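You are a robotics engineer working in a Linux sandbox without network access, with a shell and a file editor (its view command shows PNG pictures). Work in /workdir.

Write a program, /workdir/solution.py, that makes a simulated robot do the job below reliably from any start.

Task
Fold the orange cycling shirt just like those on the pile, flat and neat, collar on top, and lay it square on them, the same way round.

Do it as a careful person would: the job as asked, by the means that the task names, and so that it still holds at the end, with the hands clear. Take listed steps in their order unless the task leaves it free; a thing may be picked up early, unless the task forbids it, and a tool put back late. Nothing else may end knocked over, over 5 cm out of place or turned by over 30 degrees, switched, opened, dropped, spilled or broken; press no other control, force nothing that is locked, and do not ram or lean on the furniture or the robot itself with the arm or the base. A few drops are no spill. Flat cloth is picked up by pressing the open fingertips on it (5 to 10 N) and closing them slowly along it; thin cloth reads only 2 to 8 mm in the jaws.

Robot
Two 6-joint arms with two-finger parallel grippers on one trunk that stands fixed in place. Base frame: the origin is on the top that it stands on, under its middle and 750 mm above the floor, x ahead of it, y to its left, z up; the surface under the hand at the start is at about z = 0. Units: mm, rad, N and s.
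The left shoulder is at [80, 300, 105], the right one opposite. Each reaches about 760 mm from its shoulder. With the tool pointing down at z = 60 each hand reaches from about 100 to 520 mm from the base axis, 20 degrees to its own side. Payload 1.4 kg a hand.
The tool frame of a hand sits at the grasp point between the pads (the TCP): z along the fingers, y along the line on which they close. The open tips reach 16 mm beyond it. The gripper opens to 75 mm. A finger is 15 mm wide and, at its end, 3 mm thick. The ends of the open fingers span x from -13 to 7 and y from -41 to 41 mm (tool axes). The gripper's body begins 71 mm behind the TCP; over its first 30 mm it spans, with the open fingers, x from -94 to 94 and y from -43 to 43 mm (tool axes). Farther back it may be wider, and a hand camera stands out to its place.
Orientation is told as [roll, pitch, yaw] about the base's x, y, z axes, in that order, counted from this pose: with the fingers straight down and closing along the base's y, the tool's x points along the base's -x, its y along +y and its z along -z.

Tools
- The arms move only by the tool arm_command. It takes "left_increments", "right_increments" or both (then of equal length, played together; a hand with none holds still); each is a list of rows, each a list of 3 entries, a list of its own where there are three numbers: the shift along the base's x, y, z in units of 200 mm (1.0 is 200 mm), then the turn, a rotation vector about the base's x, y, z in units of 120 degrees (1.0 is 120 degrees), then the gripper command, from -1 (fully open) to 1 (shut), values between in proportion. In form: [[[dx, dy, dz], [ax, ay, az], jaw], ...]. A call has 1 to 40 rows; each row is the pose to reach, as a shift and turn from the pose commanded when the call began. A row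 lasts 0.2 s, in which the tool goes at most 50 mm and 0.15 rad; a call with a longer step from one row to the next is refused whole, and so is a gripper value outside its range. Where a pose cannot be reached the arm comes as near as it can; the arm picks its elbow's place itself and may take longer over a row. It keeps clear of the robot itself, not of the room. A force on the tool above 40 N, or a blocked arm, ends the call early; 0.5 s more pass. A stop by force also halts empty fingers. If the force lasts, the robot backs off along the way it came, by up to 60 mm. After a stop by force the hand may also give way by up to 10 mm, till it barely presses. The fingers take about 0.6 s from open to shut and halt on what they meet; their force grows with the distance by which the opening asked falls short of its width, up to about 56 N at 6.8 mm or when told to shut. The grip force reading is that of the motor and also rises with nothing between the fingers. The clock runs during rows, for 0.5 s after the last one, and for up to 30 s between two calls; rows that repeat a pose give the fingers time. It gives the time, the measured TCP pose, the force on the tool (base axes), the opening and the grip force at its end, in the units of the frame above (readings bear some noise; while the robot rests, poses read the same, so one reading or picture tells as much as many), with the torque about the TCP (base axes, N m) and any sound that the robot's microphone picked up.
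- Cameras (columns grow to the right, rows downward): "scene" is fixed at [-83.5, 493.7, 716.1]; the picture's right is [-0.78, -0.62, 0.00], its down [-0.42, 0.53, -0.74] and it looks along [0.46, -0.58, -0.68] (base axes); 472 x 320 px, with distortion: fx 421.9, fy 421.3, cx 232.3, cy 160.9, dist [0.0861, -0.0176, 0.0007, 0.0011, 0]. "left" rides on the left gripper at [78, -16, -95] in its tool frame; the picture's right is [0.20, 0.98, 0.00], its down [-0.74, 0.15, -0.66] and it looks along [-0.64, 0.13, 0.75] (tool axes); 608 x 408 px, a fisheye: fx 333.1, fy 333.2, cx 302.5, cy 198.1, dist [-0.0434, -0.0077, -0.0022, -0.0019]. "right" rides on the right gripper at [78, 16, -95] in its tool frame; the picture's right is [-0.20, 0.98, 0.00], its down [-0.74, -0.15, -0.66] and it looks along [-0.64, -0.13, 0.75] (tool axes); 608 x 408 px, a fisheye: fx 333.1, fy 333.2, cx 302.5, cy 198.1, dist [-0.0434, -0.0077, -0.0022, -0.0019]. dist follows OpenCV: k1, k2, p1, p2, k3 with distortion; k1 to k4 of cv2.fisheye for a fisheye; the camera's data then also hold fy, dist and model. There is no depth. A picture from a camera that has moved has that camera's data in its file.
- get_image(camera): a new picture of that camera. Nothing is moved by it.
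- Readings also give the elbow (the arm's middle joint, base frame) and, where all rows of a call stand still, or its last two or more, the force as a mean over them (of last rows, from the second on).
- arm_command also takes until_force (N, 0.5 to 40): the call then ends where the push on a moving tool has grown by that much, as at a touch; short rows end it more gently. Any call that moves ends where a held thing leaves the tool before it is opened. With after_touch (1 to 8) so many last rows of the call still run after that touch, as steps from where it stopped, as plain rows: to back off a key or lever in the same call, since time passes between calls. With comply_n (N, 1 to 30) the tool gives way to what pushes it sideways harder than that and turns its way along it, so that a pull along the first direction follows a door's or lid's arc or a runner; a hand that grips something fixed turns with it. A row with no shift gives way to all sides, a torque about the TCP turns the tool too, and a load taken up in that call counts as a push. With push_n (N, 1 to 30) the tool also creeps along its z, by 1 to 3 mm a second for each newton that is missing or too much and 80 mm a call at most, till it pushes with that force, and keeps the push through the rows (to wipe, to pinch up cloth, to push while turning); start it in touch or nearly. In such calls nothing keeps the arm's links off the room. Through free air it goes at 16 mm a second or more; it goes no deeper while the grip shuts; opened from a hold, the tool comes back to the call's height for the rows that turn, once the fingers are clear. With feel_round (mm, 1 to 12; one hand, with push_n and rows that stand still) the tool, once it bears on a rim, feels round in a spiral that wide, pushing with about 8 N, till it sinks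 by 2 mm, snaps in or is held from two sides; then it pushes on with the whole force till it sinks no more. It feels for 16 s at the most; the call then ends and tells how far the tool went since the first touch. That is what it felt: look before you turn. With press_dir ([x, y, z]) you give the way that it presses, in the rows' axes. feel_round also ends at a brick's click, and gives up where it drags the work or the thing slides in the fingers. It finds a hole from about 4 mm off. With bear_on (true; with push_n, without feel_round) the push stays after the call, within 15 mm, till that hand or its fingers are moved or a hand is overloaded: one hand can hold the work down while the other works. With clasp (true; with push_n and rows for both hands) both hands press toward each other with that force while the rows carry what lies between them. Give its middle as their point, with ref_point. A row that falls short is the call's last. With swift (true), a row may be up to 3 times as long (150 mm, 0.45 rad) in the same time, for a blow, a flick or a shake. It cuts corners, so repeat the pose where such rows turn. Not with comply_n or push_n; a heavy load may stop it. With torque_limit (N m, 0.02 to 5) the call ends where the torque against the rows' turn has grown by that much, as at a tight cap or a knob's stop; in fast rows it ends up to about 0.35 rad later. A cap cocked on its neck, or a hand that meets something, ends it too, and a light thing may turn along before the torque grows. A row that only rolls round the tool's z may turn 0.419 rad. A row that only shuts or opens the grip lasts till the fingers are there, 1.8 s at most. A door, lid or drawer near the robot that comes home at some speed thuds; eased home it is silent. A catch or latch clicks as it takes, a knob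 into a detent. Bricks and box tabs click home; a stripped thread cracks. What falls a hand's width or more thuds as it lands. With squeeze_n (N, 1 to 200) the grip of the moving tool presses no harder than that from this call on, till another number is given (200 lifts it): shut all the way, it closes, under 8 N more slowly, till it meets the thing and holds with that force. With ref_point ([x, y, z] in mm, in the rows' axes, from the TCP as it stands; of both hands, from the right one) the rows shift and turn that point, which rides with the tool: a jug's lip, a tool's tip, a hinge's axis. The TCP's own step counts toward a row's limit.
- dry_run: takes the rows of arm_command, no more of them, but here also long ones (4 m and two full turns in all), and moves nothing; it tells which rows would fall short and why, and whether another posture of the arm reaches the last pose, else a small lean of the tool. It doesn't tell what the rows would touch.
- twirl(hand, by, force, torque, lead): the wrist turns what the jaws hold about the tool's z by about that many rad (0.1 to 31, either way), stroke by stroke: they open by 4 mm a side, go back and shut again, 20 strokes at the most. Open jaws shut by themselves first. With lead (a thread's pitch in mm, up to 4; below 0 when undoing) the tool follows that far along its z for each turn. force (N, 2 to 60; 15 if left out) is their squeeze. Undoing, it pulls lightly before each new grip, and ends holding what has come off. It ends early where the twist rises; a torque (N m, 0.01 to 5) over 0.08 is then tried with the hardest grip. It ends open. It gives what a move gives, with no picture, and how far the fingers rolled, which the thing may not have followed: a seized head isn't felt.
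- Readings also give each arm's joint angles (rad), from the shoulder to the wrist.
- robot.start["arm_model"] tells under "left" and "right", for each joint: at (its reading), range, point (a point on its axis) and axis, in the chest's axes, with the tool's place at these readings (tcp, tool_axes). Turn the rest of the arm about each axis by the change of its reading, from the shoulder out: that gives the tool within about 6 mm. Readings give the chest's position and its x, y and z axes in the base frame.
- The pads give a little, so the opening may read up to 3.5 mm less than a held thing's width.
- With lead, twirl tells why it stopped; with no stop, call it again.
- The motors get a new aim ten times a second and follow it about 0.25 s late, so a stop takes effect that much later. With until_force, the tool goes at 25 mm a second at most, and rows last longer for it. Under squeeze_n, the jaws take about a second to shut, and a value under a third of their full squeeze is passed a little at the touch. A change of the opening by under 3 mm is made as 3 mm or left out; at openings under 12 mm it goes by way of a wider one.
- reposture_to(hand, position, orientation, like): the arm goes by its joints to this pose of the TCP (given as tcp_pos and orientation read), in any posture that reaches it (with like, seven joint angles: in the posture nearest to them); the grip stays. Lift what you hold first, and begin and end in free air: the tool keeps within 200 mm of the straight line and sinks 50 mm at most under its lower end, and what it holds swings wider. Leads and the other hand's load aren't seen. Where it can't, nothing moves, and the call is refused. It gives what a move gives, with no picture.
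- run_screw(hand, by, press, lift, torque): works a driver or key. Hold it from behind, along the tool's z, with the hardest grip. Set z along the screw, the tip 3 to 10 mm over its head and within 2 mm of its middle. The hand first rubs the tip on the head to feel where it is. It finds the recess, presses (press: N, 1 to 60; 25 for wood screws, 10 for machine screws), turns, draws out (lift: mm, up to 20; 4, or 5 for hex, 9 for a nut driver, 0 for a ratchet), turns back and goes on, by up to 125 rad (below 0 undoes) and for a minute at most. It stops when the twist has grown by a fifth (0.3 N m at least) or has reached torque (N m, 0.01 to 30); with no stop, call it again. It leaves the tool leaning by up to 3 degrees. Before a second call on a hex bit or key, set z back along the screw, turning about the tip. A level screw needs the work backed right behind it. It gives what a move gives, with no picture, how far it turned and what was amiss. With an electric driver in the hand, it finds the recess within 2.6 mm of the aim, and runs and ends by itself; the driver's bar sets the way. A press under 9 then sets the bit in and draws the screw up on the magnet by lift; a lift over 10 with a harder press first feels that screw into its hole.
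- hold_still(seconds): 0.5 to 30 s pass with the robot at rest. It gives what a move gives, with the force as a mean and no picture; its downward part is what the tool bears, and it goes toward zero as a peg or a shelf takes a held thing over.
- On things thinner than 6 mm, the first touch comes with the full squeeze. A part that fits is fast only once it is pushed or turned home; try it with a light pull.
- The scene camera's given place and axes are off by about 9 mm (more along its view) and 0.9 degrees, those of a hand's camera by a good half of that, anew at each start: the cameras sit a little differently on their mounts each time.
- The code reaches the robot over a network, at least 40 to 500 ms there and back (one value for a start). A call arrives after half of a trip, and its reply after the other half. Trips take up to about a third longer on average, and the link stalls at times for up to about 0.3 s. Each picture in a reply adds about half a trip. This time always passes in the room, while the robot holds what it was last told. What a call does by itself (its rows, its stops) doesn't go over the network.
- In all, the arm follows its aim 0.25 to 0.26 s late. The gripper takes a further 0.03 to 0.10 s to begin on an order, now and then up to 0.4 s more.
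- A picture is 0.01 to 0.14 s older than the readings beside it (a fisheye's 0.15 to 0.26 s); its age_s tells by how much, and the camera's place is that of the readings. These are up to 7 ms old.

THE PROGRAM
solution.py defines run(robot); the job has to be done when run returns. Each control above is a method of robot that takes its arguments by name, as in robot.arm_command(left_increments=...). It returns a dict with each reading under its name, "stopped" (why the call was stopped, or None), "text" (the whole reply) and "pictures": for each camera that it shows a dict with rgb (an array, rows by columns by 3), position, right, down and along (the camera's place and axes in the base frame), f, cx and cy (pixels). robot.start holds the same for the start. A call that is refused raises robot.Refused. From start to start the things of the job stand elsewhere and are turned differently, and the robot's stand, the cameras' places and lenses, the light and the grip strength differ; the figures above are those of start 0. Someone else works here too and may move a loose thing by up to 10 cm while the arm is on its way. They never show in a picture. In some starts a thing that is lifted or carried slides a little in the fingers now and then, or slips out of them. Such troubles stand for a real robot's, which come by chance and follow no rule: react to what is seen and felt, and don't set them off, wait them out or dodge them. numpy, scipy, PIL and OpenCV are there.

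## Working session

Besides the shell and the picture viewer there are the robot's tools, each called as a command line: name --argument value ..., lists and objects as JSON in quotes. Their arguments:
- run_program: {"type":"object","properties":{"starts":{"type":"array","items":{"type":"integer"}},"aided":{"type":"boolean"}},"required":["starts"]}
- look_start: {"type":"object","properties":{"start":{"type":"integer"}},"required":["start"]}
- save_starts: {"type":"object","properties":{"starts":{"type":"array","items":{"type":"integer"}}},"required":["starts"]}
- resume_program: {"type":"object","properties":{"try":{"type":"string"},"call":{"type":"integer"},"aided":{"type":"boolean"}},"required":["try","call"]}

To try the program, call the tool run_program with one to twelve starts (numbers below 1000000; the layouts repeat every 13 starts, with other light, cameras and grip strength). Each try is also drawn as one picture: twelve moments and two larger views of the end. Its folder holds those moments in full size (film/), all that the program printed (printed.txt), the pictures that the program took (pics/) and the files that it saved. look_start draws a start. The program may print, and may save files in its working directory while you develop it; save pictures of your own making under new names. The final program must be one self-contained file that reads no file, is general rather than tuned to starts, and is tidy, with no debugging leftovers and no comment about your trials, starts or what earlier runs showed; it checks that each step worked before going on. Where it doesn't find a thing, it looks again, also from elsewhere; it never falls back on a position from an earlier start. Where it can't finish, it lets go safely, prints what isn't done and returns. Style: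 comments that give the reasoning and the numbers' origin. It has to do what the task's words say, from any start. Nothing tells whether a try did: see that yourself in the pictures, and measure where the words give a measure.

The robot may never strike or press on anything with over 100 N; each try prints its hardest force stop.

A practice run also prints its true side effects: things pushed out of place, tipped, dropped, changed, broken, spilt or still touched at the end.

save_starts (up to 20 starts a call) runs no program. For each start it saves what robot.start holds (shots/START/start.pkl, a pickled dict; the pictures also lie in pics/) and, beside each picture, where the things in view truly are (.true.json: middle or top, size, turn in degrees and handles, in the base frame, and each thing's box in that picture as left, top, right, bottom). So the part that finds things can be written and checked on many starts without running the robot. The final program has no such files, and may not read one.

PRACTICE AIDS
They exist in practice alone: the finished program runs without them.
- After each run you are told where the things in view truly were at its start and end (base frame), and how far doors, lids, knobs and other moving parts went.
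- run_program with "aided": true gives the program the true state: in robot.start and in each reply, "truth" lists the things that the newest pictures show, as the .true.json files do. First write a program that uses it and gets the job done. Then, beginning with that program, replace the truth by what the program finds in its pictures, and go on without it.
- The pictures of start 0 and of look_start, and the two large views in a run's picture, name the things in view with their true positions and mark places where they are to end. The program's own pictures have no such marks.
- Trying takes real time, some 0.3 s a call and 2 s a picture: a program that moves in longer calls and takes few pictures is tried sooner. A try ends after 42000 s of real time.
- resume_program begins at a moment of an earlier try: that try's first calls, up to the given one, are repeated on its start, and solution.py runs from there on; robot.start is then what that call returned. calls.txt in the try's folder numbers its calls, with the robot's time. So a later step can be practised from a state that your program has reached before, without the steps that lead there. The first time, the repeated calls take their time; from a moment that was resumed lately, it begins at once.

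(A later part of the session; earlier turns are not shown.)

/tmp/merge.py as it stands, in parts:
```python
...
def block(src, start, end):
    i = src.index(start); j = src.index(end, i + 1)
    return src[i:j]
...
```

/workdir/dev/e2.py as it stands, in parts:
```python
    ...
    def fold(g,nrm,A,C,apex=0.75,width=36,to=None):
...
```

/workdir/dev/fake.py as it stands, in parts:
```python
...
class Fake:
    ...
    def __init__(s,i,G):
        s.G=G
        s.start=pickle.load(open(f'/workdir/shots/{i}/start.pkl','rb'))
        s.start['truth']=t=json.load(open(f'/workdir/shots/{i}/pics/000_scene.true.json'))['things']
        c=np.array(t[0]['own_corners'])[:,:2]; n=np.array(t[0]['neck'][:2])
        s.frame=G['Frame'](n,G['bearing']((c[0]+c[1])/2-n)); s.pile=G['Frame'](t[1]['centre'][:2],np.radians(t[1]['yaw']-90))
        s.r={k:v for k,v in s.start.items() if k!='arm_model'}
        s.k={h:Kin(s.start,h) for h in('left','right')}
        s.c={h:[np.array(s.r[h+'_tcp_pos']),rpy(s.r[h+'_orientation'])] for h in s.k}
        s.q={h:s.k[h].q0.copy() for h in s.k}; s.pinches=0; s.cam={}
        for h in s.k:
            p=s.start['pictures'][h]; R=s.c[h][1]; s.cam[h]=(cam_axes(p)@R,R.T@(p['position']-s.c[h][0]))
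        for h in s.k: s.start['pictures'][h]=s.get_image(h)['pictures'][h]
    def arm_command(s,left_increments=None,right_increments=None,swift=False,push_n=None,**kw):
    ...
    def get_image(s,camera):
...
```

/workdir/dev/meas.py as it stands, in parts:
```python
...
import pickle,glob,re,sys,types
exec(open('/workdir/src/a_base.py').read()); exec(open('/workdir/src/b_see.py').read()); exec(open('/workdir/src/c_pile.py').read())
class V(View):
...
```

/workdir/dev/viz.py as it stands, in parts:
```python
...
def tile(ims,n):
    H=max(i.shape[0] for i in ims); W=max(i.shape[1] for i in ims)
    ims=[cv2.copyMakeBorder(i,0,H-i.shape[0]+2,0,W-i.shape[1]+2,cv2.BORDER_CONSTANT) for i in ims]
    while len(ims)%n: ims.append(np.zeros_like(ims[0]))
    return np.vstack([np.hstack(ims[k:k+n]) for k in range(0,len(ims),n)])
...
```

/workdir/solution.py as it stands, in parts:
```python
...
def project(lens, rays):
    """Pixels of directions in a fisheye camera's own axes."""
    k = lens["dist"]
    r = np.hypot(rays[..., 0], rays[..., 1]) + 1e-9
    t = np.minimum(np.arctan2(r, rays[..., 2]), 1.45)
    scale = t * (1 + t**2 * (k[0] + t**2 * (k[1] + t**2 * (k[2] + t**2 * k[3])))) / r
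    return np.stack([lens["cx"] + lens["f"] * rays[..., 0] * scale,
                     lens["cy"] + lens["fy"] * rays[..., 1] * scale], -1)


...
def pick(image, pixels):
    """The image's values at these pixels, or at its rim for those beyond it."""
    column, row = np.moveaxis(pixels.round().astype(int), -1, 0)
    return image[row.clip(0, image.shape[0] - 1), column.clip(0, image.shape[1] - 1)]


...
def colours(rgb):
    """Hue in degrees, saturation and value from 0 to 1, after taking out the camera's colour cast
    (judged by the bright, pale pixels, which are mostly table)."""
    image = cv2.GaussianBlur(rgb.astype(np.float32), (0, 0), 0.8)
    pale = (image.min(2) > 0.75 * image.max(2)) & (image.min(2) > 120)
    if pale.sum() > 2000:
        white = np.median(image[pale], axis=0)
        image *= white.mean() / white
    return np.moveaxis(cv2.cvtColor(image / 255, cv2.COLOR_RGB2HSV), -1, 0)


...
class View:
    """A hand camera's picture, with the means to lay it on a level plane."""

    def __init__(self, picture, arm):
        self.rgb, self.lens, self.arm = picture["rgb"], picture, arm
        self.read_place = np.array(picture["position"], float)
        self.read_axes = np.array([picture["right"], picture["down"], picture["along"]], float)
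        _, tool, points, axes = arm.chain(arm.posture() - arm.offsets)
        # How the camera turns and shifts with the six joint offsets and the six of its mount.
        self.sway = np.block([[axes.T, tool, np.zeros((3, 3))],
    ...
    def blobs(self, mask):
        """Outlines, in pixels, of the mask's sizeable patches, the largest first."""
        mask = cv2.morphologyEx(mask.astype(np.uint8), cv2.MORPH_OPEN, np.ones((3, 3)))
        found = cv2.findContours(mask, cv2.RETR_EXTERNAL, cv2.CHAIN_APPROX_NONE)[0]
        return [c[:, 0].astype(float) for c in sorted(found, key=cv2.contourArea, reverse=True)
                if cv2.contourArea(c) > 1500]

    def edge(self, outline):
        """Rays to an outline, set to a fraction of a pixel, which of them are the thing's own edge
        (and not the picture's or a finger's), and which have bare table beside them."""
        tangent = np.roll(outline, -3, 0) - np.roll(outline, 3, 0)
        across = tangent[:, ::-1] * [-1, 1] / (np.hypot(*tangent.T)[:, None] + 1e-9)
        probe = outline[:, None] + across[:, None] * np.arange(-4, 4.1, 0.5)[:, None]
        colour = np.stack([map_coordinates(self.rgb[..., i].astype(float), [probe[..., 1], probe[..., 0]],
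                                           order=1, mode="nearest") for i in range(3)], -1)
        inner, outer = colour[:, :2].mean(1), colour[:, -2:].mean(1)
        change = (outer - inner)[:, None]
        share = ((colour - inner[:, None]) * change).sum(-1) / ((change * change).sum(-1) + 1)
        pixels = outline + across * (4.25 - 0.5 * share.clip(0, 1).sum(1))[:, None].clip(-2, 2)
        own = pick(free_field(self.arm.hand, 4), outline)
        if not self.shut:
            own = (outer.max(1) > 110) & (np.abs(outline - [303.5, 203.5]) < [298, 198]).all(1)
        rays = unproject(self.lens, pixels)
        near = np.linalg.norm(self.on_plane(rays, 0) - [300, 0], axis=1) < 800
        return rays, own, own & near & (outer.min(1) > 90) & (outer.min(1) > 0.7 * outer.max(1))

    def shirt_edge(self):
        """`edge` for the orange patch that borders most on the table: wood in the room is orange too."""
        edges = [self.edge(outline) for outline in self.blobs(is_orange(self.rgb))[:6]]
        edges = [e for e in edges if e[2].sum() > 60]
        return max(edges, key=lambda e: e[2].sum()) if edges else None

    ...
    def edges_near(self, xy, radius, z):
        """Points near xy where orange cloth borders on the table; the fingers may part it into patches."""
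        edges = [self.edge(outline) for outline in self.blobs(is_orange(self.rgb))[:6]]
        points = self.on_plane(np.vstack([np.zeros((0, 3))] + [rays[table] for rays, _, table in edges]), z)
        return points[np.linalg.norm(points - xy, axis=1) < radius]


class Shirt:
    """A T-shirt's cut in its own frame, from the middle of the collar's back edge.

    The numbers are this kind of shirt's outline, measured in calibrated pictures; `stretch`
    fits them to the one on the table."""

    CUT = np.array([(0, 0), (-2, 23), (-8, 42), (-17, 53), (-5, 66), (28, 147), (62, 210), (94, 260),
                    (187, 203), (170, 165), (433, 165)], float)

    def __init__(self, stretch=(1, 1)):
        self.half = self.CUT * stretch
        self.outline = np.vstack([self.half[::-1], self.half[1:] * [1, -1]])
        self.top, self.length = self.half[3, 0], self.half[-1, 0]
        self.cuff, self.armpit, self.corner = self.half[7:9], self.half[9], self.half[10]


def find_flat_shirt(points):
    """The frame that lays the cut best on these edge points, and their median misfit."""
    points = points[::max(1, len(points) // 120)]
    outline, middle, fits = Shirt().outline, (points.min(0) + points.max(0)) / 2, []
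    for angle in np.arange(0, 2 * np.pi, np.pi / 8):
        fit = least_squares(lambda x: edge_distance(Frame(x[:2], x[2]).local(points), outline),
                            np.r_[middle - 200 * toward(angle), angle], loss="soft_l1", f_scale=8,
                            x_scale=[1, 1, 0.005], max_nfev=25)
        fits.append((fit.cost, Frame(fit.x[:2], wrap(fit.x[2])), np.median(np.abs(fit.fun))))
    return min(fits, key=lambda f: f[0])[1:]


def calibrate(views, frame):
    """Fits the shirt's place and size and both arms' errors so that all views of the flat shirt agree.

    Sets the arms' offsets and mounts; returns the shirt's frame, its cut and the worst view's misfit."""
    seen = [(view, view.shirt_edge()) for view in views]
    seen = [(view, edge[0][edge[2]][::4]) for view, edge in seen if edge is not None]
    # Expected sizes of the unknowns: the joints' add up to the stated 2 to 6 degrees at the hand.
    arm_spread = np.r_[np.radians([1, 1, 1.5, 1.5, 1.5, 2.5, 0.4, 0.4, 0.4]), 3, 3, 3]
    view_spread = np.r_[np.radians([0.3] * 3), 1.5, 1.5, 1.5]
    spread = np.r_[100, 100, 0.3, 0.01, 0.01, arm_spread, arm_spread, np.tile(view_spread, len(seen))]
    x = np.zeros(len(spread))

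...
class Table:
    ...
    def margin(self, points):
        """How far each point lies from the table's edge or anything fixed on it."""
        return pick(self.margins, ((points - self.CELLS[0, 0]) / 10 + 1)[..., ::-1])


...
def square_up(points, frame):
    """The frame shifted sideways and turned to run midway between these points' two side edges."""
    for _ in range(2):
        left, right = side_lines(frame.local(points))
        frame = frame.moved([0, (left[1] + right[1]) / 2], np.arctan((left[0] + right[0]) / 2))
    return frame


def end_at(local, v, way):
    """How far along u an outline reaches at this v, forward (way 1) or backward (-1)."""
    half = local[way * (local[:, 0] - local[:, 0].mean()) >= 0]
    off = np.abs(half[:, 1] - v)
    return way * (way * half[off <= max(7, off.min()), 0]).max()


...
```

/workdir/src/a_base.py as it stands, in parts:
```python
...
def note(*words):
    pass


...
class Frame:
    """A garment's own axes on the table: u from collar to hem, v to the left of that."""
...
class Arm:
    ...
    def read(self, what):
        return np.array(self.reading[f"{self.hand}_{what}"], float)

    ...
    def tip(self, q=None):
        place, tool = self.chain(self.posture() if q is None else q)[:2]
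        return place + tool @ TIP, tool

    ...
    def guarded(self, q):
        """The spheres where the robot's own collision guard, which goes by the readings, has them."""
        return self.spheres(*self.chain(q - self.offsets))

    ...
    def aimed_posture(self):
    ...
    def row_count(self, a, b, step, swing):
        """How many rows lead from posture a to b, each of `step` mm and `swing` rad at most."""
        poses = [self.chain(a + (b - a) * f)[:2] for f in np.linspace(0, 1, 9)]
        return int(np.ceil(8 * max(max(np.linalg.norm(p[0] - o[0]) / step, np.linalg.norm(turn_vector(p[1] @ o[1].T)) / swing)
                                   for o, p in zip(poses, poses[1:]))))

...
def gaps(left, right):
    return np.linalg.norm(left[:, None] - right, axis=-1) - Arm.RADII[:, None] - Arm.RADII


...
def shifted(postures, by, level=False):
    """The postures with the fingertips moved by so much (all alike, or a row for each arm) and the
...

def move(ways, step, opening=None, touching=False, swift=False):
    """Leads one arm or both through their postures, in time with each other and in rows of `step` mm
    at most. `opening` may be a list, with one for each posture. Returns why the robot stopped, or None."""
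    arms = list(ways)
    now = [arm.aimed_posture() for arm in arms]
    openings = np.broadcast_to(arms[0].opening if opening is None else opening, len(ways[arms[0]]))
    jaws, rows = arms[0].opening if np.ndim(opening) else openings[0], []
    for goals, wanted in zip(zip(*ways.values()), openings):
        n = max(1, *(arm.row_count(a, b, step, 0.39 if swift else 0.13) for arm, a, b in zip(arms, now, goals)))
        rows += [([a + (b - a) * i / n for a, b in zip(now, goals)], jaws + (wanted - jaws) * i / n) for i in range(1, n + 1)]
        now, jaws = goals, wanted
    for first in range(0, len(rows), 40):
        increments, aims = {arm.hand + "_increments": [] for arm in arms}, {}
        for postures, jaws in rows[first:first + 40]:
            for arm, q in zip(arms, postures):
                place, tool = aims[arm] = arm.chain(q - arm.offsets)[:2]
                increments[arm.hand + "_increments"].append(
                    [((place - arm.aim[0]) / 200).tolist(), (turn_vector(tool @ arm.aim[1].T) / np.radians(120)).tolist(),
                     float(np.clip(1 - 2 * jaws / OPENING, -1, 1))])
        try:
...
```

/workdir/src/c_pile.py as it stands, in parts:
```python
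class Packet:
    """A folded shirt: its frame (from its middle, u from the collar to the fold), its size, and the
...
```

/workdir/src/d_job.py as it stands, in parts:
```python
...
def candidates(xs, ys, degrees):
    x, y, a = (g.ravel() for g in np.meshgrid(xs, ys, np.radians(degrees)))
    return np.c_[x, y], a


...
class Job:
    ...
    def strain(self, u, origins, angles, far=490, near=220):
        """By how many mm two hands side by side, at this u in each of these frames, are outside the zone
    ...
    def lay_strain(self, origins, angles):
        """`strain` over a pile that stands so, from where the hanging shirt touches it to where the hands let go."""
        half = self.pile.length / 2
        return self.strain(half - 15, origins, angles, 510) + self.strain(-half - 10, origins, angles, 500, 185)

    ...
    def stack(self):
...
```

View /workdir/dev/m.png

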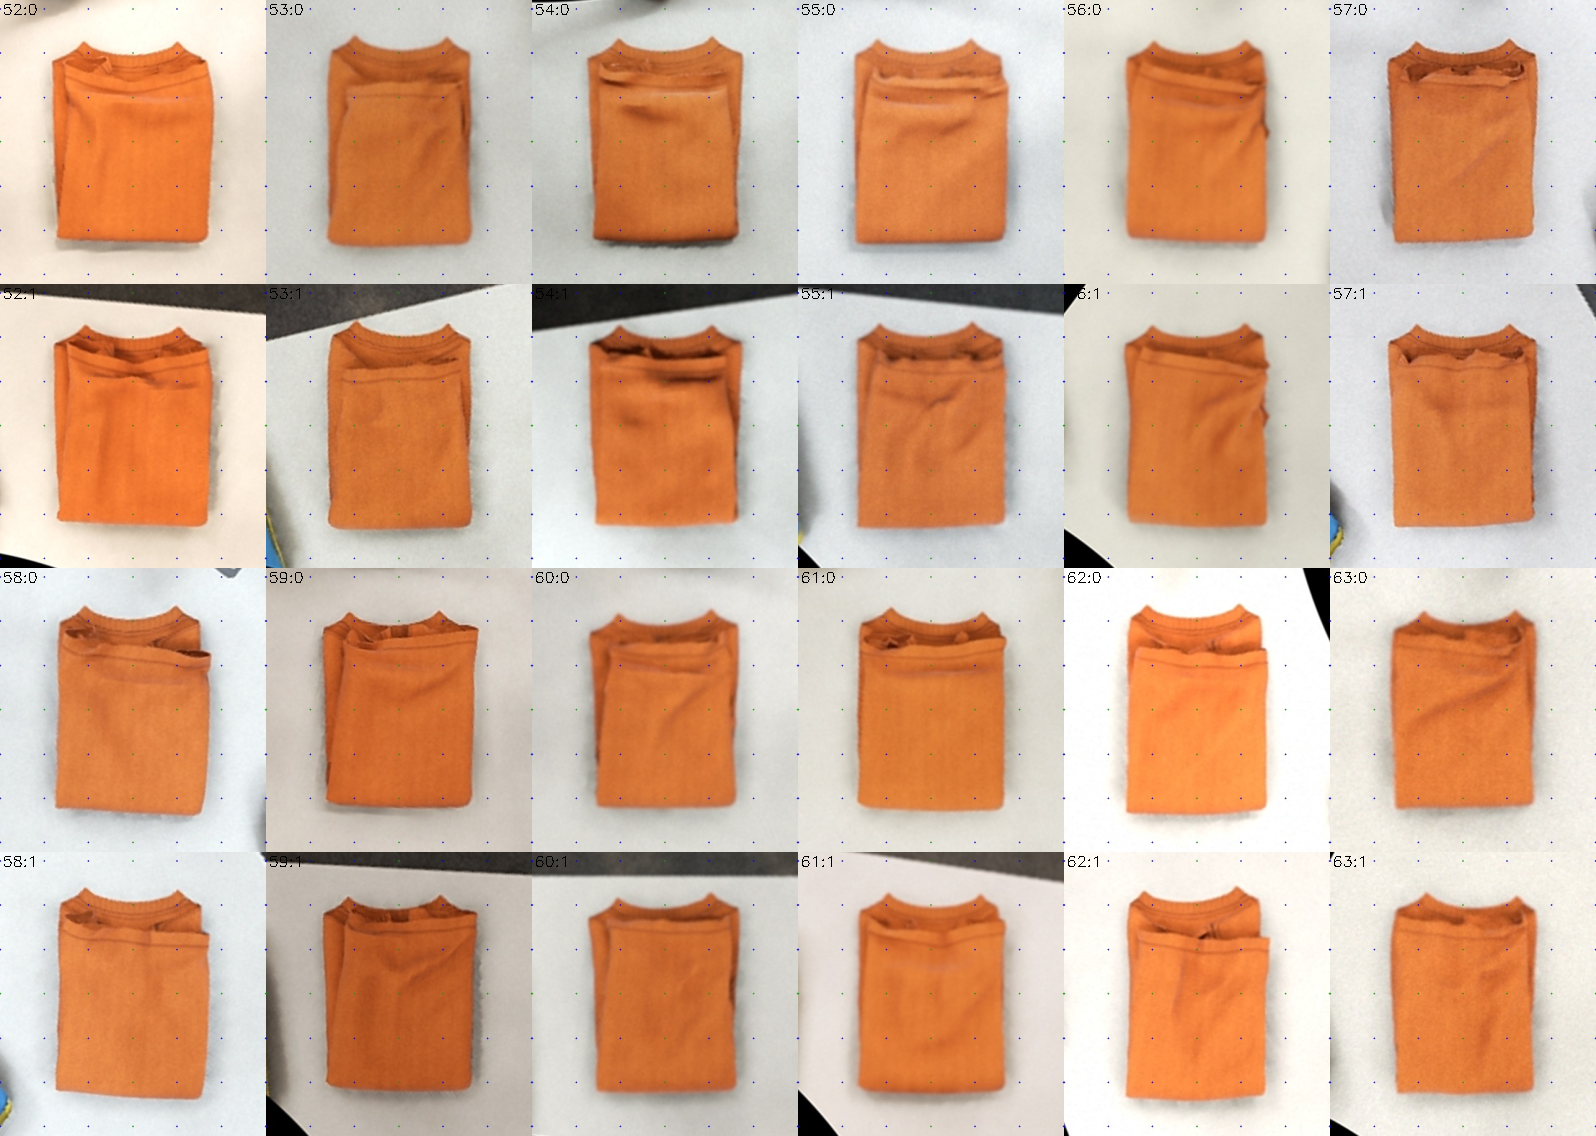

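```bash
cd /workdir && mkdir -p old/src22 && cp src/* old/src22/ && python3 - <<'E'
p='src/a_base.py'; s=open(p).read()
s=s.replace('''def move(ways, step''','''def kept_apart(first, last, halvings=3):
    """The steps from the first postures to the last. Where two wrists would come too near halfway, as
    when one passes round the other, there are steps between at which the hands lean apart."""
    middle = {arm: (first[arm] + last[arm]) / 2 for arm in first}
    if len(first) == 2 and halvings:
        *ends, halfway = (gaps(*(arm.guarded(q) for arm, q in step.items())).min() for step in (first, last, middle))
        if halfway < min(*ends, 33) - 4:
            middle = shifted(middle, [(arm.tip(first[arm])[0] + arm.tip(last[arm])[0]) / 2 - arm.tip(q)[0] for arm, q in middle.items()])
            note("apart", float(halfway), halvings)
            return kept_apart(first, middle, halvings - 1) + kept_apart(middle, last, halvings - 1)
    return [last]


def move(ways, step''')
a=s.index('    now = [arm.aimed_posture() for arm in arms]'); b=s.index('    for first in range(0, len(rows), 40):')
s=s[:a]+'''    now = {arm: arm.aimed_posture() for arm in arms}
    openings = np.broadcast_to(arms[0].opening if opening is None else opening, len(ways[arms[0]]))
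    jaws, rows = arms[0].opening if np.ndim(opening) else openings[0], []
    for goals, wanted in zip(zip(*ways.values()), openings):
        for then in kept_apart(now, dict(zip(arms, goals))):
            n = max(1, *(arm.row_count(now[arm], then[arm], step, 0.39 if swift else 0.13) for arm in arms))
            rows += [([now[arm] + (then[arm] - now[arm]) * i / n for arm in arms], jaws + (wanted - jaws) * i / n) for i in range(1, n + 1)]
            now, jaws = then, wanted
'''+s[b:]
open(p,'w').write(s)
E
cat > /tmp/g2.py <<'E'
import pickle,numpy as np
np.set_printoptions(precision=2,suppress=True,linewidth=200)
G={}
for f in 'a_base b_see c_pile d_job'.split(): exec(open(f'/workdir/src/{f}.py').read(),G)
globals().update(G)
class R: pass
r=R(); r.start=pickle.load(open('/workdir/shots/9/start.pkl','rb')); J=Job(r); A,B=J.arms
a={A:np.array([1.2,-0.4,1.6,1.5,1.7,-0.7]),B:np.array([1.1,0,1.2,1.4,1.3,-0.5])}; b={A:np.array([0.7,-0.2,1.9,1.4,1.2,-0.7]),B:np.array([1.3,0,1.6,1.1,1.6,-0.4])}
a=shifted(a,[np.array(t)-x.tip(a[x])[0] for x,t in zip((A,B),((172,132,261),(180,6,261)))]); b=shifted(b,[np.array(t)-x.tip(b[x])[0] for x,t in zip((A,B),((171,134,148),(180,6,148)))])
for steps in ([a,b],[a]+kept_apart(a,b)):
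    print([round(gaps(*(x.guarded(p[x]+(q[x]-p[x])*f) for x in (A,B))).min()) for p,q in zip(steps,steps[1:]) for f in np.linspace(0,1,5)])
    for s in steps: print(s[A],s[B],A.tip(s[A])[0].round(),B.tip(s[B])[0].round())
J.pile=Packet(Frame([0,0],0),220,177,42); half=110
def ls(o,a): return J.strain(half-25,o,a,505)+J.strain(-half-20,o,a,500,205)
for x,y,t in ((285,125,40),(271,107,49),(270,106,47),(266,142,49),(240,99,39),(309,80,4),(333,103,21),(311,80,11),(345,82,3),(339,191,-22),(341,448,-27),(338,400,-4),(287,499,11)):
    o=np.array([[x,y]],float),np.radians([t]); print(x,y,t,J.lay_strain(*o),ls(*o))
o=candidates(np.arange(280,400,10),np.arange(0,240,20),[0]); print(ls(*o).reshape(12,12).round()); print(J.lay_strain(*o).reshape(12,12).round())
E
python3 /tmp/g2.py; grep -h "^ t=.*\|==" runs/022_start63/log.txt | awk '/== lay/{f=1} f' | cut -c1-150 | sed -n 12,26p; grep -h -A16 "== lay" runs/022_start63/log.txt | cut -c1-200
```

```text
[90, 35, -5, 6, 40]
[ 1.36 -0.5   1.67  1.46  1.84 -0.72] [ 1.11  0.01  1.25  1.38  1.3  -0.49] [173. 131. 261.] [180.   6. 261.]
[ 0.75 -0.22  1.88  1.42  1.18 -0.65] [ 1.26 -0.01  1.7   1.07  1.59 -0.42] [171. 134. 148.] [180.   6. 148.]
[90, 73, 57, 44, 34, 34, 32, 31, 32, 35, 35, 33, 32, 33, 35, 35, 35, 39, 41, 40]
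[ 1.36 -0.5   1.67  1.46  1.84 -0.72] [ 1.11  0.01  1.25  1.38  1.3  -0.49] [173. 131. 261.] [180.   6. 261.]
[ 1.08 -0.38  1.74  1.46  1.53 -0.67] [ 1.09 -0.08  1.59  1.14  1.27 -0.47] [172. 132. 204.] [180.   6. 205.]
[ 0.94 -0.35  1.78  1.45  1.38 -0.7 ] [ 1.12 -0.12  1.68  1.06  1.33 -0.46] [172. 133. 190.] [180.   6. 190.]
[ 0.85 -0.32  1.82  1.44  1.29 -0.7 ] [ 1.18 -0.1   1.69  1.06  1.44 -0.45] [171. 133. 176.] [180.   6. 176.]
[ 0.75 -0.22  1.88  1.42  1.18 -0.65] [ 1.26 -0.01  1.7   1.07  1.59 -0.42] [171. 134. 148.] [180.   6. 148.]
285 125 40 [41.69] [36.9]
271 107 49 [31.79] [38.07]
270 106 47 [27.68] [34.97]
266 142 49 [57.3] [52.69]
240 99 39 [6.12] [36.11]
309 80 4 [0.] [9.02]
333 103 21 [26.28] [22.08]
311 80 11 [0.] [0.]
345 82 3 [0.] [0.]
339 191 -22 [8.22] [30.48]
341 448 -27 [467.6] [475.43]
338 400 -4 [370.54] [371.8]
287 499 11 [527.21] [524.03]
[[  0.   0.   0.   0.   0.   0.   0.   0.   0.   0.   0.   0.]
 [  0.   0.   0.   0.   0.   0.   0.   0.   0.   0.   0.   0.]
 [  2.   0.   0.   0.   0.   0.   0.   0.   0.   0.   0.   0.]
 [ 14.   8.   3.   0.   0.   0.   0.   0.   0.   0.   0.   1.]
 [ 31.  25.  19.  13.   7.   0.   0.   0.   0.   0.   5.  13.]
 [ 47.  41.  35.  28.  21.  14.   7.   0.   2.  10.  17.  25.]
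 [ 63.  56.  50.  42.  35.  27.  20.  19.  18.  23.  30.  38.]
 [ 78.  71.  63.  55.  48.  46.  45.  43.  42.  40.  43.  51.]
 [ 91.  83.  77.  75.  73.  71.  69.  66.  64.  62.  60.  64.]
 [108. 105. 102. 100.  97.  94.  91.  88.  85.  83.  80.  78.]
 [132. 129. 125. 121. 118. 114. 111. 108. 105. 101.  98.  95.]
 [153. 149. 145. 141. 137. 133. 129. 126. 122. 119. 115. 112.]]
[[  0.   0.   0.   0.   0.   0.   0.   0.   0.   0.   0.   0.]
 [  0.   0.   0.   0.   0.   0.   0.   0.   0.   0.   0.   0.]
 [  0.   0.   0.   0.   0.   0.   0.   0.   0.   0.   0.   0.]
 [  0.   0.   0.   0.   0.   0.   0.   0.   0.   0.   0.   4.]
 [  5.   0.   0.   0.   0.   0.   0.   0.   0.   0.   8.  16.]
 [ 21.  15.   8.   1.   0.   0.   0.   0.   5.  12.  20.  28.]
 [ 36.  30.  22.  15.   7.   0.   3.  10.  18.  25.  33.  40.]
 [ 51.  43.  35.  27.  21.  20.  18.  24.  31.  38.  46.  53.]
 [ 63.  55.  50.  48.  46.  44.  41.  39.  45.  52.  59.  67.]
 [ 80.  77.  75.  72.  69.  66.  63.  60.  59.  66.  73.  80.]
 [104. 100.  96.  93.  89.  86.  83.  80.  76.  81.  87.  94.]
 [124. 120. 116. 112. 108. 104. 101.  97.  94.  95. 102. 109.]]
 t=200.3 l n=5 tip [274. -94.  19.] err [ 2.  2. -7.] lean 21 hd 30 F [-0.4  1.3 -1.5] gap 5.8 q [1.1 0.5 1.5 0.8 1.7 0. ]   
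 t=200.3 r n=5 tip [ 327. -210.   22.] err [-0.  1. -4.] lean 21 hd -151 F [-2.4 -0.3 -1.7] gap 5.0 q [ 0.2  0.   2.1  1.   1.2 -1.9]   
 t=203.1 l n=11 tip [320. -72. 254.] err [ 1. -3. -8.] lean 39 hd 29 F [-0.3  0.6 -3. ] gap 5.6 q [ 1.   0.3  1.   1.2  1.6 -0.1]   
 t=203.1 r n=11 tip [ 376. -183.  260.] err [-3.  1. -2.] lean 28 hd -150 F [-3.  -0.6 -3.5] gap 5.0 q [ 0.3 -0.1  1.3  1.4  1.3 -1.8]   
 t=206.6 l n=14 tip [ 96.  63. 261.] err [ 3. -1. -1.] lean 26 hd 40 F [-0.2 -0.7 -1. ] gap 5.6 q [ 1.3 -0.3  1.5  1.5  1.6  0.5]   
 t=206.6 r n=14 tip [176. -33. 259.] err [-1. -2. -3.] lean 32 hd -137 F [-0.4 -1.3 -3.4] gap 4.8 q [ 1.1 -0.2  1.4  1.4  1.2 -1.2]   
 t=212.3 l n=24 tip [250. 202.  59.] err [ 2. -1.  5.] lean 19 hd 42 F [ 0.5 -1.1  2.7] gap 5.6 q [ 0.7 -0.2  2.2  1.   1.9 -0.1]   
 t=212.3 r n=24 tip [330.  95.  57.] err [ -3. -12.   4.] lean 26 hd -139 F [-4.9 -6.3 -0.6] gap 4.8 q [ 0.9  0.9  0.8  1.4  1.1 -1.4]   
 t=214.2 l n=5 tip [268. 223.  63.] err [-3. -1. -5.] lean 21 hd 41 F [-0.5 -0.2 -1.8] gap 34.0 q [ 0.7 -0.2  2.3  0.9  1.9 -0.3]   
 t=214.2 r n=5 tip [355. 125.  61.] err [-2. -3. -8.] lean 30 hd -139 F [-3.7 -2.8 -2.2] gap 33.8 q [ 0.9  0.9  0.8  1.3  1.1 -1.4]   
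 t=215.3 l n=2 tip [261. 237. 119.] err [-0.  1. -1.] lean 19 hd 40 F [-1.9  1.4 -1.7] gap 34.0 q [ 0.6 -0.3  2.   1.2  1.9 -0.3]   
 t=215.3 r n=2 tip [366. 117. 112.] err [-1.  0. -8.] lean 32 hd -139 F [-1.7 -2.1 -2.6] gap 33.8 q [ 0.8  0.8  0.8  1.3  1.1 -1.4]   
 t=217.5 r n=8 tip [ 354. -362.  222.] err [ 3. -0.  2.] lean 26 hd 78 F [1.3 0.1 1.9] gap 33.8 q [-0.2 -0.1  1.5  1.3  1.6 -0. ] sw  
 t=219.7 l n=8 tip [301.  86. 445.] err [ 1.  0. -0.] lean 54 hd 180 F [-2.2  0.1 -4.8] gap 0.0 q [ 0.4 -0.2  1.   1.4  1.3  1.9] sw  
 t=221.6 l n=6 tip [320. 441. 221.] err [-1. -1.  2.] lean 26 hd 118 F [ 0.3 -1.1  1.6] gap 0.0 q [-0.5 -0.1  1.5  1.3  1.6 -0. ] sw  
== lay
CORNERS 1.12 62.0
  PLANDETAIL [ 269. -100.    2.] [ 329. -208.    2.] sep 124 gap 35 9 8 -20/  7 cam 0.9  20/  7 cam-0.9 [1.1 0.6 1.5 0.7 1.7 0. ] [ 0.2  0.1  2.2  0.9  1.2 -1.9]
  PLANDETAIL [271. -96.  56.] [ 333. -209.   56.] sep 128 gap 33 9 8 -22/  3 cam 0.9  17/  7 cam-1.0 [1.1 0.5 1.5 0.8 1.6 0. ] [ 0.3 -0.   2.   1.1  1.3 -1.8]
  PLANDETAIL [289. -87. 153.] [ 350. -199.  153.] sep 128 gap 45 9 8 -28/  2 cam 0.9  13/ 13 cam-1.0 [ 1.   0.4  1.2  1.   1.6 -0. ] [ 0.3 -0.1  1.7  1.3  1.3 -1.8]
  PLANDETAIL [318. -70. 262.] [ 380. -183.  262.] sep 128 gap 90 11 11 -40/  4 cam 0.8  11/ 26 cam-1.0 [ 1.   0.3  1.   1.2  1.6 -0.1] [ 0.3 -0.   1.3  1.4  1.3 -1.8]
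  PLANDETAIL [244. -25. 262.] [ 314. -133.  262.] sep 128 gap 62 9 9 -27/ -2 cam 0.9  16/ 25 cam-1.0 [1.  0.3 0.9 1.5 1.6 0. ] [ 0.5 -0.2  1.4  1.4  1.3 -1.6]
  PLANDETAIL [167.  20. 262.] [245. -81. 262.] sep 128 gap 59 9 9 -24/ -6 cam 0.9  22/ 22 cam-0.9 [ 1.2 -0.   1.2  1.5  1.6  0.3] [ 0.8 -0.2  1.5  1.4  1.2 -1.4]
  PLANDETAIL [ 93.  64. 262.] [178. -31. 262.] sep 128 gap 62 9 9 -22/-13 cam 0.9  27/ 16 cam-0.9 [ 1.3 -0.3  1.5  1.5  1.6  0.5] [ 1.1 -0.2  1.4  1.4  1.2 -1.2]
  PLANDETAIL [ 93.  65. 149.] [178. -31. 149.] sep 128 gap 27 11 11 -11/  1 cam 1.0  19/ -2 cam-0.9 [ 1.4 -0.1  1.8  1.3  1.7  0.6] [ 1.1  0.1  1.6  1.4  1.2 -1.2]
  PLANDETAIL [140. 106. 151.] [225.  11. 151.] sep 128 gap 27 9 8 -14/  7 cam 1.0  19/  4 cam-0.9 [ 1.3 -0.3  1.9  1.3  1.8  0.4] [ 1.   0.2  1.4  1.3  1.3 -1.2]
  PLANDETAIL [169. 133. 144.] [254.  37. 144.] sep 128 gap 27 9 8 -14/ 10 cam 1.0  20/  5 cam-0.9 [ 1.2 -0.3  1.9  1.3  1.8  0.3] [ 1.   0.3  1.3  1.3  1.3 -1.3]
  PLANDETAIL [200. 160. 125.] [285.  65. 125.] sep 128 gap 26 9 10  -7/ 18 cam 1.0  22/  4 cam-0.9 [ 1.  -0.2  2.   1.3  1.9  0.2] [ 1.   0.5  1.1  1.4  1.2 -1.3]
  PLANDETAIL [223. 180. 101.] [308.  85. 101.] sep 128 gap 25 9 10  -4/ 20 cam 1.0  25/  3 cam-0.9 [ 0.9 -0.2  2.   1.2  1.9  0.1] [ 0.9  0.7  1.   1.4  1.2 -1.4]
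  PLANDETAIL [239. 194.  75.] [324.  99.  75.] sep 128 gap 25 9 11  -3/ 20 cam 1.0  25/  1 cam-0.9 [ 0.8 -0.2  2.2  1.1  1.9 -0. ] [ 0.9  0.8  0.8  1.4  1.1 -1.4]
  PLANDETAIL [248. 203.  54.] [333. 107.  54.] sep 128 gap 24 9 11  -6/ 17 cam 1.0  27/  0 cam-0.9 [ 0.7 -0.2  2.3  1.   1.9 -0.1] [ 0.9  0.9  0.8  1.4  1.1 -1.4]
PLAN lr 14.3
```

```bash
cd /workdir && cat > src/a_base.py <<'E'
"""Folds the orange T-shirt like those on the pile and lays it square on them.

The shirt lies front down. Each sleeve is swung over its back together with that side, the hem is laid
on the shoulders, and the packet is turned round on the table. Both hands then lift it by its fold and
draw it over the pile's near edge, so that it comes to lie front and collar up. A pile that the two
hands cannot reach together is pushed nearer for this and put back afterwards.

All places come from the hands' cameras. Units: mm, rad and N, in the base frame unless said otherwise.
"""
import functools
import itertools

import cv2
import numpy as np
from scipy.ndimage import map_coordinates
from scipy.optimize import least_squares
from scipy.spatial import cKDTree
from scipy.spatial.transform import Rotation

HANDS = ("left", "right")
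DOWN = np.diag([-1.0, 1.0, -1.0])   # tool axes at orientation [0, 0, 0]
TIP = np.array([-3.0, 0.0, 16.0])   # middle of the fingertips in the tool frame, from the gripper's data
FULL_OPENING = 75.0
HELD_BACK = "the robot held the arm back"


class Trouble(Exception):
    """A step has failed in a way that the program cannot mend."""


# ---------------------------------------------------------------- geometry

def unit(v):
    v = np.asarray(v, float)
    return v / (np.linalg.norm(v) + 1e-12)


def limit(v, most):
    return v * min(1.0, most / (np.linalg.norm(v) + 1e-12))


def turn(vector):
    return Rotation.from_rotvec(vector).as_matrix()


def turn_vector(matrix):
    return Rotation.from_matrix(matrix).as_rotvec()


def bearing(v):
    return np.arctan2(v[1], v[0])


def toward(angle):
    return np.array([np.cos(angle), np.sin(angle)])


def wrap(angle):
    return (angle + np.pi) % (2 * np.pi) - np.pi


def at(xy, z):
    return np.array([xy[0], xy[1], z], float)


def normal(v):
    return np.array([-v[1], v[0]])


def mirror(point, a, b):
    """The point's image in the line through a and b."""
    d = unit(np.subtract(b, a))
    return 2 * (a + d * ((np.asarray(point) - a) @ d)) - point


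class Frame:
    """A garment's own axes on the table: u from collar to hem, v to the left of that."""

    def __init__(self, origin, angle):
        self.origin, self.angle = np.array(origin, float), float(angle)
        self.axes = np.array([toward(angle), toward(angle + np.pi / 2)])

    def world(self, uv):
        return self.origin + np.asarray(uv, float) @ self.axes

    def local(self, xy):
        return (np.asarray(xy, float) - self.origin) @ self.axes.T

    def moved(self, uv, by=0.0):
        return Frame(self.world(uv), self.angle + by)

    def seen(self, other):
        """The shift and turn that lead from this frame to the other."""
        return self.local(other.origin), wrap(other.angle - self.angle)

    def between(self, other, share, turned):
        return Frame(self.origin + (other.origin - self.origin) * share, self.angle + turned)


def edge_distance(points, polygon):
    """Distance of each point from an anticlockwise polygon, positive outside."""
    side = np.roll(polygon, -1, 0) - polygon
    d = points[:, None] - polygon
    t = np.clip((d * side).sum(-1) / (side * side).sum(-1), 0, 1)
    r = d - t[..., None] * side
    i = (r * r).sum(-1).argmin(1)
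    r, side = r[np.arange(len(points)), i], side[i]
    return np.hypot(*r.T) * np.sign(r[:, 0] * side[:, 1] - r[:, 1] * side[:, 0])


def box(length, width):
    return np.array([(-1, -1), (1, -1), (1, 1), (-1, 1)]) * [length / 2, width / 2]


def along_line(corners, step):
    """Evenly spaced points on a line through the given corners."""
    corners = np.asarray(corners, float)
    s = np.r_[0, np.cumsum(np.linalg.norm(np.diff(corners, axis=0), axis=1))]
    t = np.linspace(0, s[-1], max(2, int(s[-1] / step)))
    return np.c_[np.interp(t, s, corners[:, 0]), np.interp(t, s, corners[:, 1])]


def ring(middle, radius):
    return middle + radius * toward(np.arange(0, 2 * np.pi, 0.5)).T


# ---------------------------------------------------------------- the arms
#
# The arms have six joints and meet each other easily, so all moves are planned as postures. A "step"
# is a dict with a posture for each moving arm, "ways" is one with a list of postures for each.

def aim_at(xy, z, heading, lean=(0, 0)):
    """A goal for the fingertips: their place, the bearing along which they close and the way they point."""
    return at(xy, z), heading, unit(at(lean, -1))


class Arm:
    """One arm: its kinematics and the errors of its readings.

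    Postures (q) are true joint angles, that is readings plus `offsets`; only `move` turns them
    into commands."""

    JOINTS = [0, 1, 3, 4, 5, 6]     # the third entry of the readings is no joint
    STIFFNESS = np.array([80, 80, 80, 10, 10, 10.0])    # N m for each rad that a joint trails its aim
    # Spheres that wrap the base, upper arm, forearm, wrist and hand to within 15 mm of how the robot's
    # collision guard has them. The hand's, and the corners of the gripper's body, are in tool axes.
    RADII = np.array([57, 55, 55, 55, 55, 45, 45, 32, 46, 33, 33, 14, 11, 11, 9, 8, 15, 5])
    HAND = np.array([(-75, 0, -108), (-42, 52, -102), (-42, -52, -102), (88, 24, -112), (42, 15, -110),
                     (-15, 0, -50), TIP])
    BODY = np.array([(x, y, -85.0) for x in (-90, -30, 30) for y in (-40, 40)])

    def __init__(self, robot, hand):
        self.robot, self.hand, self.reading = robot, hand, robot.start
        self.other = self.pile = None
        self.side = 1 if hand == "left" else -1     # the arms are mirror images
        model = robot.start["arm_model"][hand]
        chest = np.array(robot.start["chest position"], float)
        self.q0 = np.array(model["at"])[self.JOINTS]
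        self.points = np.array(model["point"])[self.JOINTS] + chest
        self.axes = np.array([unit(a) for a in np.array(model["axis"])[self.JOINTS]])
        self.cross = np.array([np.cross(np.eye(3), a) for a in self.axes])
        self.tcp0 = np.array(model["tcp"]) + chest
        self.tool0 = Rotation.from_matrix(np.array(model["tool_axes"]).T).as_matrix()
        self.base = self.points[0, :2]
        ranges = np.array(model["range"])[self.JOINTS]
        self.low, self.high = ranges[:, 0] + 0.08, ranges[:, 1] - 0.08
        self.low[2] = 0.75          # a nearly straight arm follows its aim badly
        if hand == "right":
            self.low[0] = -0.36     # bicycles stand close on this side, and a handlebar may overhang the table
        self.offsets = np.zeros(6)
        self.mount = np.zeros(6)    # the camera's turn and shift on its mount, in tool axes
        self.rest = np.array([max(-0.5, self.low[0] + 0.15), -0.1, 1.5, 1.3, np.pi / 2, 0.0])
        self.resting_spheres = self.spheres(*self.chain(self.rest))
        self.aim, self.opening = self.read_pose(), FULL_OPENING
        picture = robot.start["pictures"][hand]
        place, tool = self.aim
        self.lens = {k: v for k, v in picture.items() if k != "rgb"}
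        self.camera = tool.T @ (picture["position"] - place)
        self.camera_axes = np.array([picture["right"], picture["down"], picture["along"]]) @ tool

    def read(self, what):
        return np.array(self.reading[f"{self.hand}_{what}"], float)

    def read_pose(self):
        return self.read("tcp_pos"), Rotation.from_euler("xyz", self.read("orientation")).as_matrix() @ DOWN

    def posture(self):
        return self.read("joint angles")[self.JOINTS] + self.offsets

    def reach(self, xy):
        return np.linalg.norm(np.asarray(xy) - self.base, axis=-1)

    def chain(self, q):
        """TCP, tool axes, and a point and the axis of each joint."""
        R, t, points, axes = np.eye(3), np.zeros(3), [], []
        for point, axis, K, d in zip(self.points, self.axes, self.cross, q - self.q0):
            points.append(R @ point + t)
            axes.append(R @ axis)
            step = np.eye(3) + np.sin(d) * K + (1 - np.cos(d)) * K @ K
            t, R = t + R @ (point - step @ point), R @ step
        return R @ self.tcp0 + t, R @ self.tool0, np.array(points), np.array(axes)

    def tip(self, q=None):
        """The fingertips' place and the tool axes, in posture q or else as the arm stands."""
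        place, tool = self.chain(self.posture() if q is None else q)[:2]
        return place + tool @ TIP, tool

    def lowest(self, q=None):
        """The height of the fingertips' lower corner: they are 20 mm wide."""
        tip, tool = self.tip(q)
        return tip[2] - 10 * abs(tool[2, 0])

    def spheres(self, place, tool, points, axes):
        shoulder, elbow, forearm, wrist = points[1:5]
        ahead, outward = unit(forearm - elbow), self.side * axes[4]
        crank = elbow + 89 * np.cross(ahead, axes[2])
        return np.vstack([at(self.base, 40), np.linspace(shoulder, elbow, 4),
                          crank, (crank + forearm) / 2 - 35 * ahead, forearm - 70 * ahead,
                          (2 * forearm + wrist) / 3, wrist + 31 * outward, wrist - 38 * outward,
                          place + self.HAND * [1, -self.side, 1] @ tool.T])

    def guarded(self, q):
        """The spheres where the collision guard, which goes by the readings, has them."""
        return self.spheres(*self.chain(q - self.offsets))

    def misfit(self, q, goal, level):
        """How badly a posture meets a goal, in mm or their worth, and the middles of the arm's spheres.

        The place counts most; the fingers point as asked where reach and room allow. `level` keeps
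        both tips equally high, or as unequally as the goal has them, as a pinch needs."""
        place, tool, points, axes = self.chain(q)
        elbow, spheres = points[2], self.spheres(place, tool, points, axes)
        body = place + np.vstack([self.BODY, self.camera]) @ tool.T
        # The hand and the wrist stay well over what the fingertips touch, and over the pile.
        parts = np.vstack([body, spheres[5:11] - np.outer(self.RADII[5:11], [0, 0, 1])])
        floor = min(goal[0][2], 60) + 48
        if self.pile:
            over_pile = np.clip((70 - self.pile.distance(parts[:, :2])) / 35, 0, 1)
            floor = np.maximum(floor, (self.pile.height + 30) * over_pile)
        # The guard's clearances from the arm's base, the mast's wide foot and its pole, plus 10 mm.
        crowding = [*(112 - self.reach(body[:, :2])),
                    *(76 - np.hypot(np.hypot(*body[:, :2].T), np.maximum(body[:, 2] - 105, 0))),
                    (30 + self.RADII - np.hypot(*spheres[:, :2].T)).max(), (floor - parts[:, 2]).max()]
        # The elbow stays over the table, clear of the room behind it.
        crowding += [0.5 * max(0, abs(elbow[1]) - 260) - 30 - elbow[0]]
        slope = np.clip(goal[2][:2] @ toward(goal[1]), -0.2, 0.2)
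        return np.r_[3 * (place + tool @ TIP - goal[0]), 40 * wrap(bearing(tool[:, 1]) - goal[1]),
                     (40 if level else 20) * (tool[:, 2] - goal[2]), (150 if level else 0) * (tool[2, 1] - slope),
                     np.maximum(crowding, 0)], spheres

    def guess(self, goal):
        """The first posture, swung toward the goal and rolled to its heading."""
        azimuth = bearing(goal[0][:2] - self.base)
        return np.r_[-self.side * azimuth, self.q0[1:5], -self.side * wrap(azimuth + np.pi / 2 - goal[1])]

    def pressed(self, q, newtons):
        """The aim that makes the soft joints press the fingertips straight down from posture q."""
        _, _, points, axes = self.chain(q)
        torques = np.cross(axes, self.tip(q)[0] - points)[:, 2] * -newtons / 1000
        return q + torques / self.STIFFNESS

    def aimed_posture(self):
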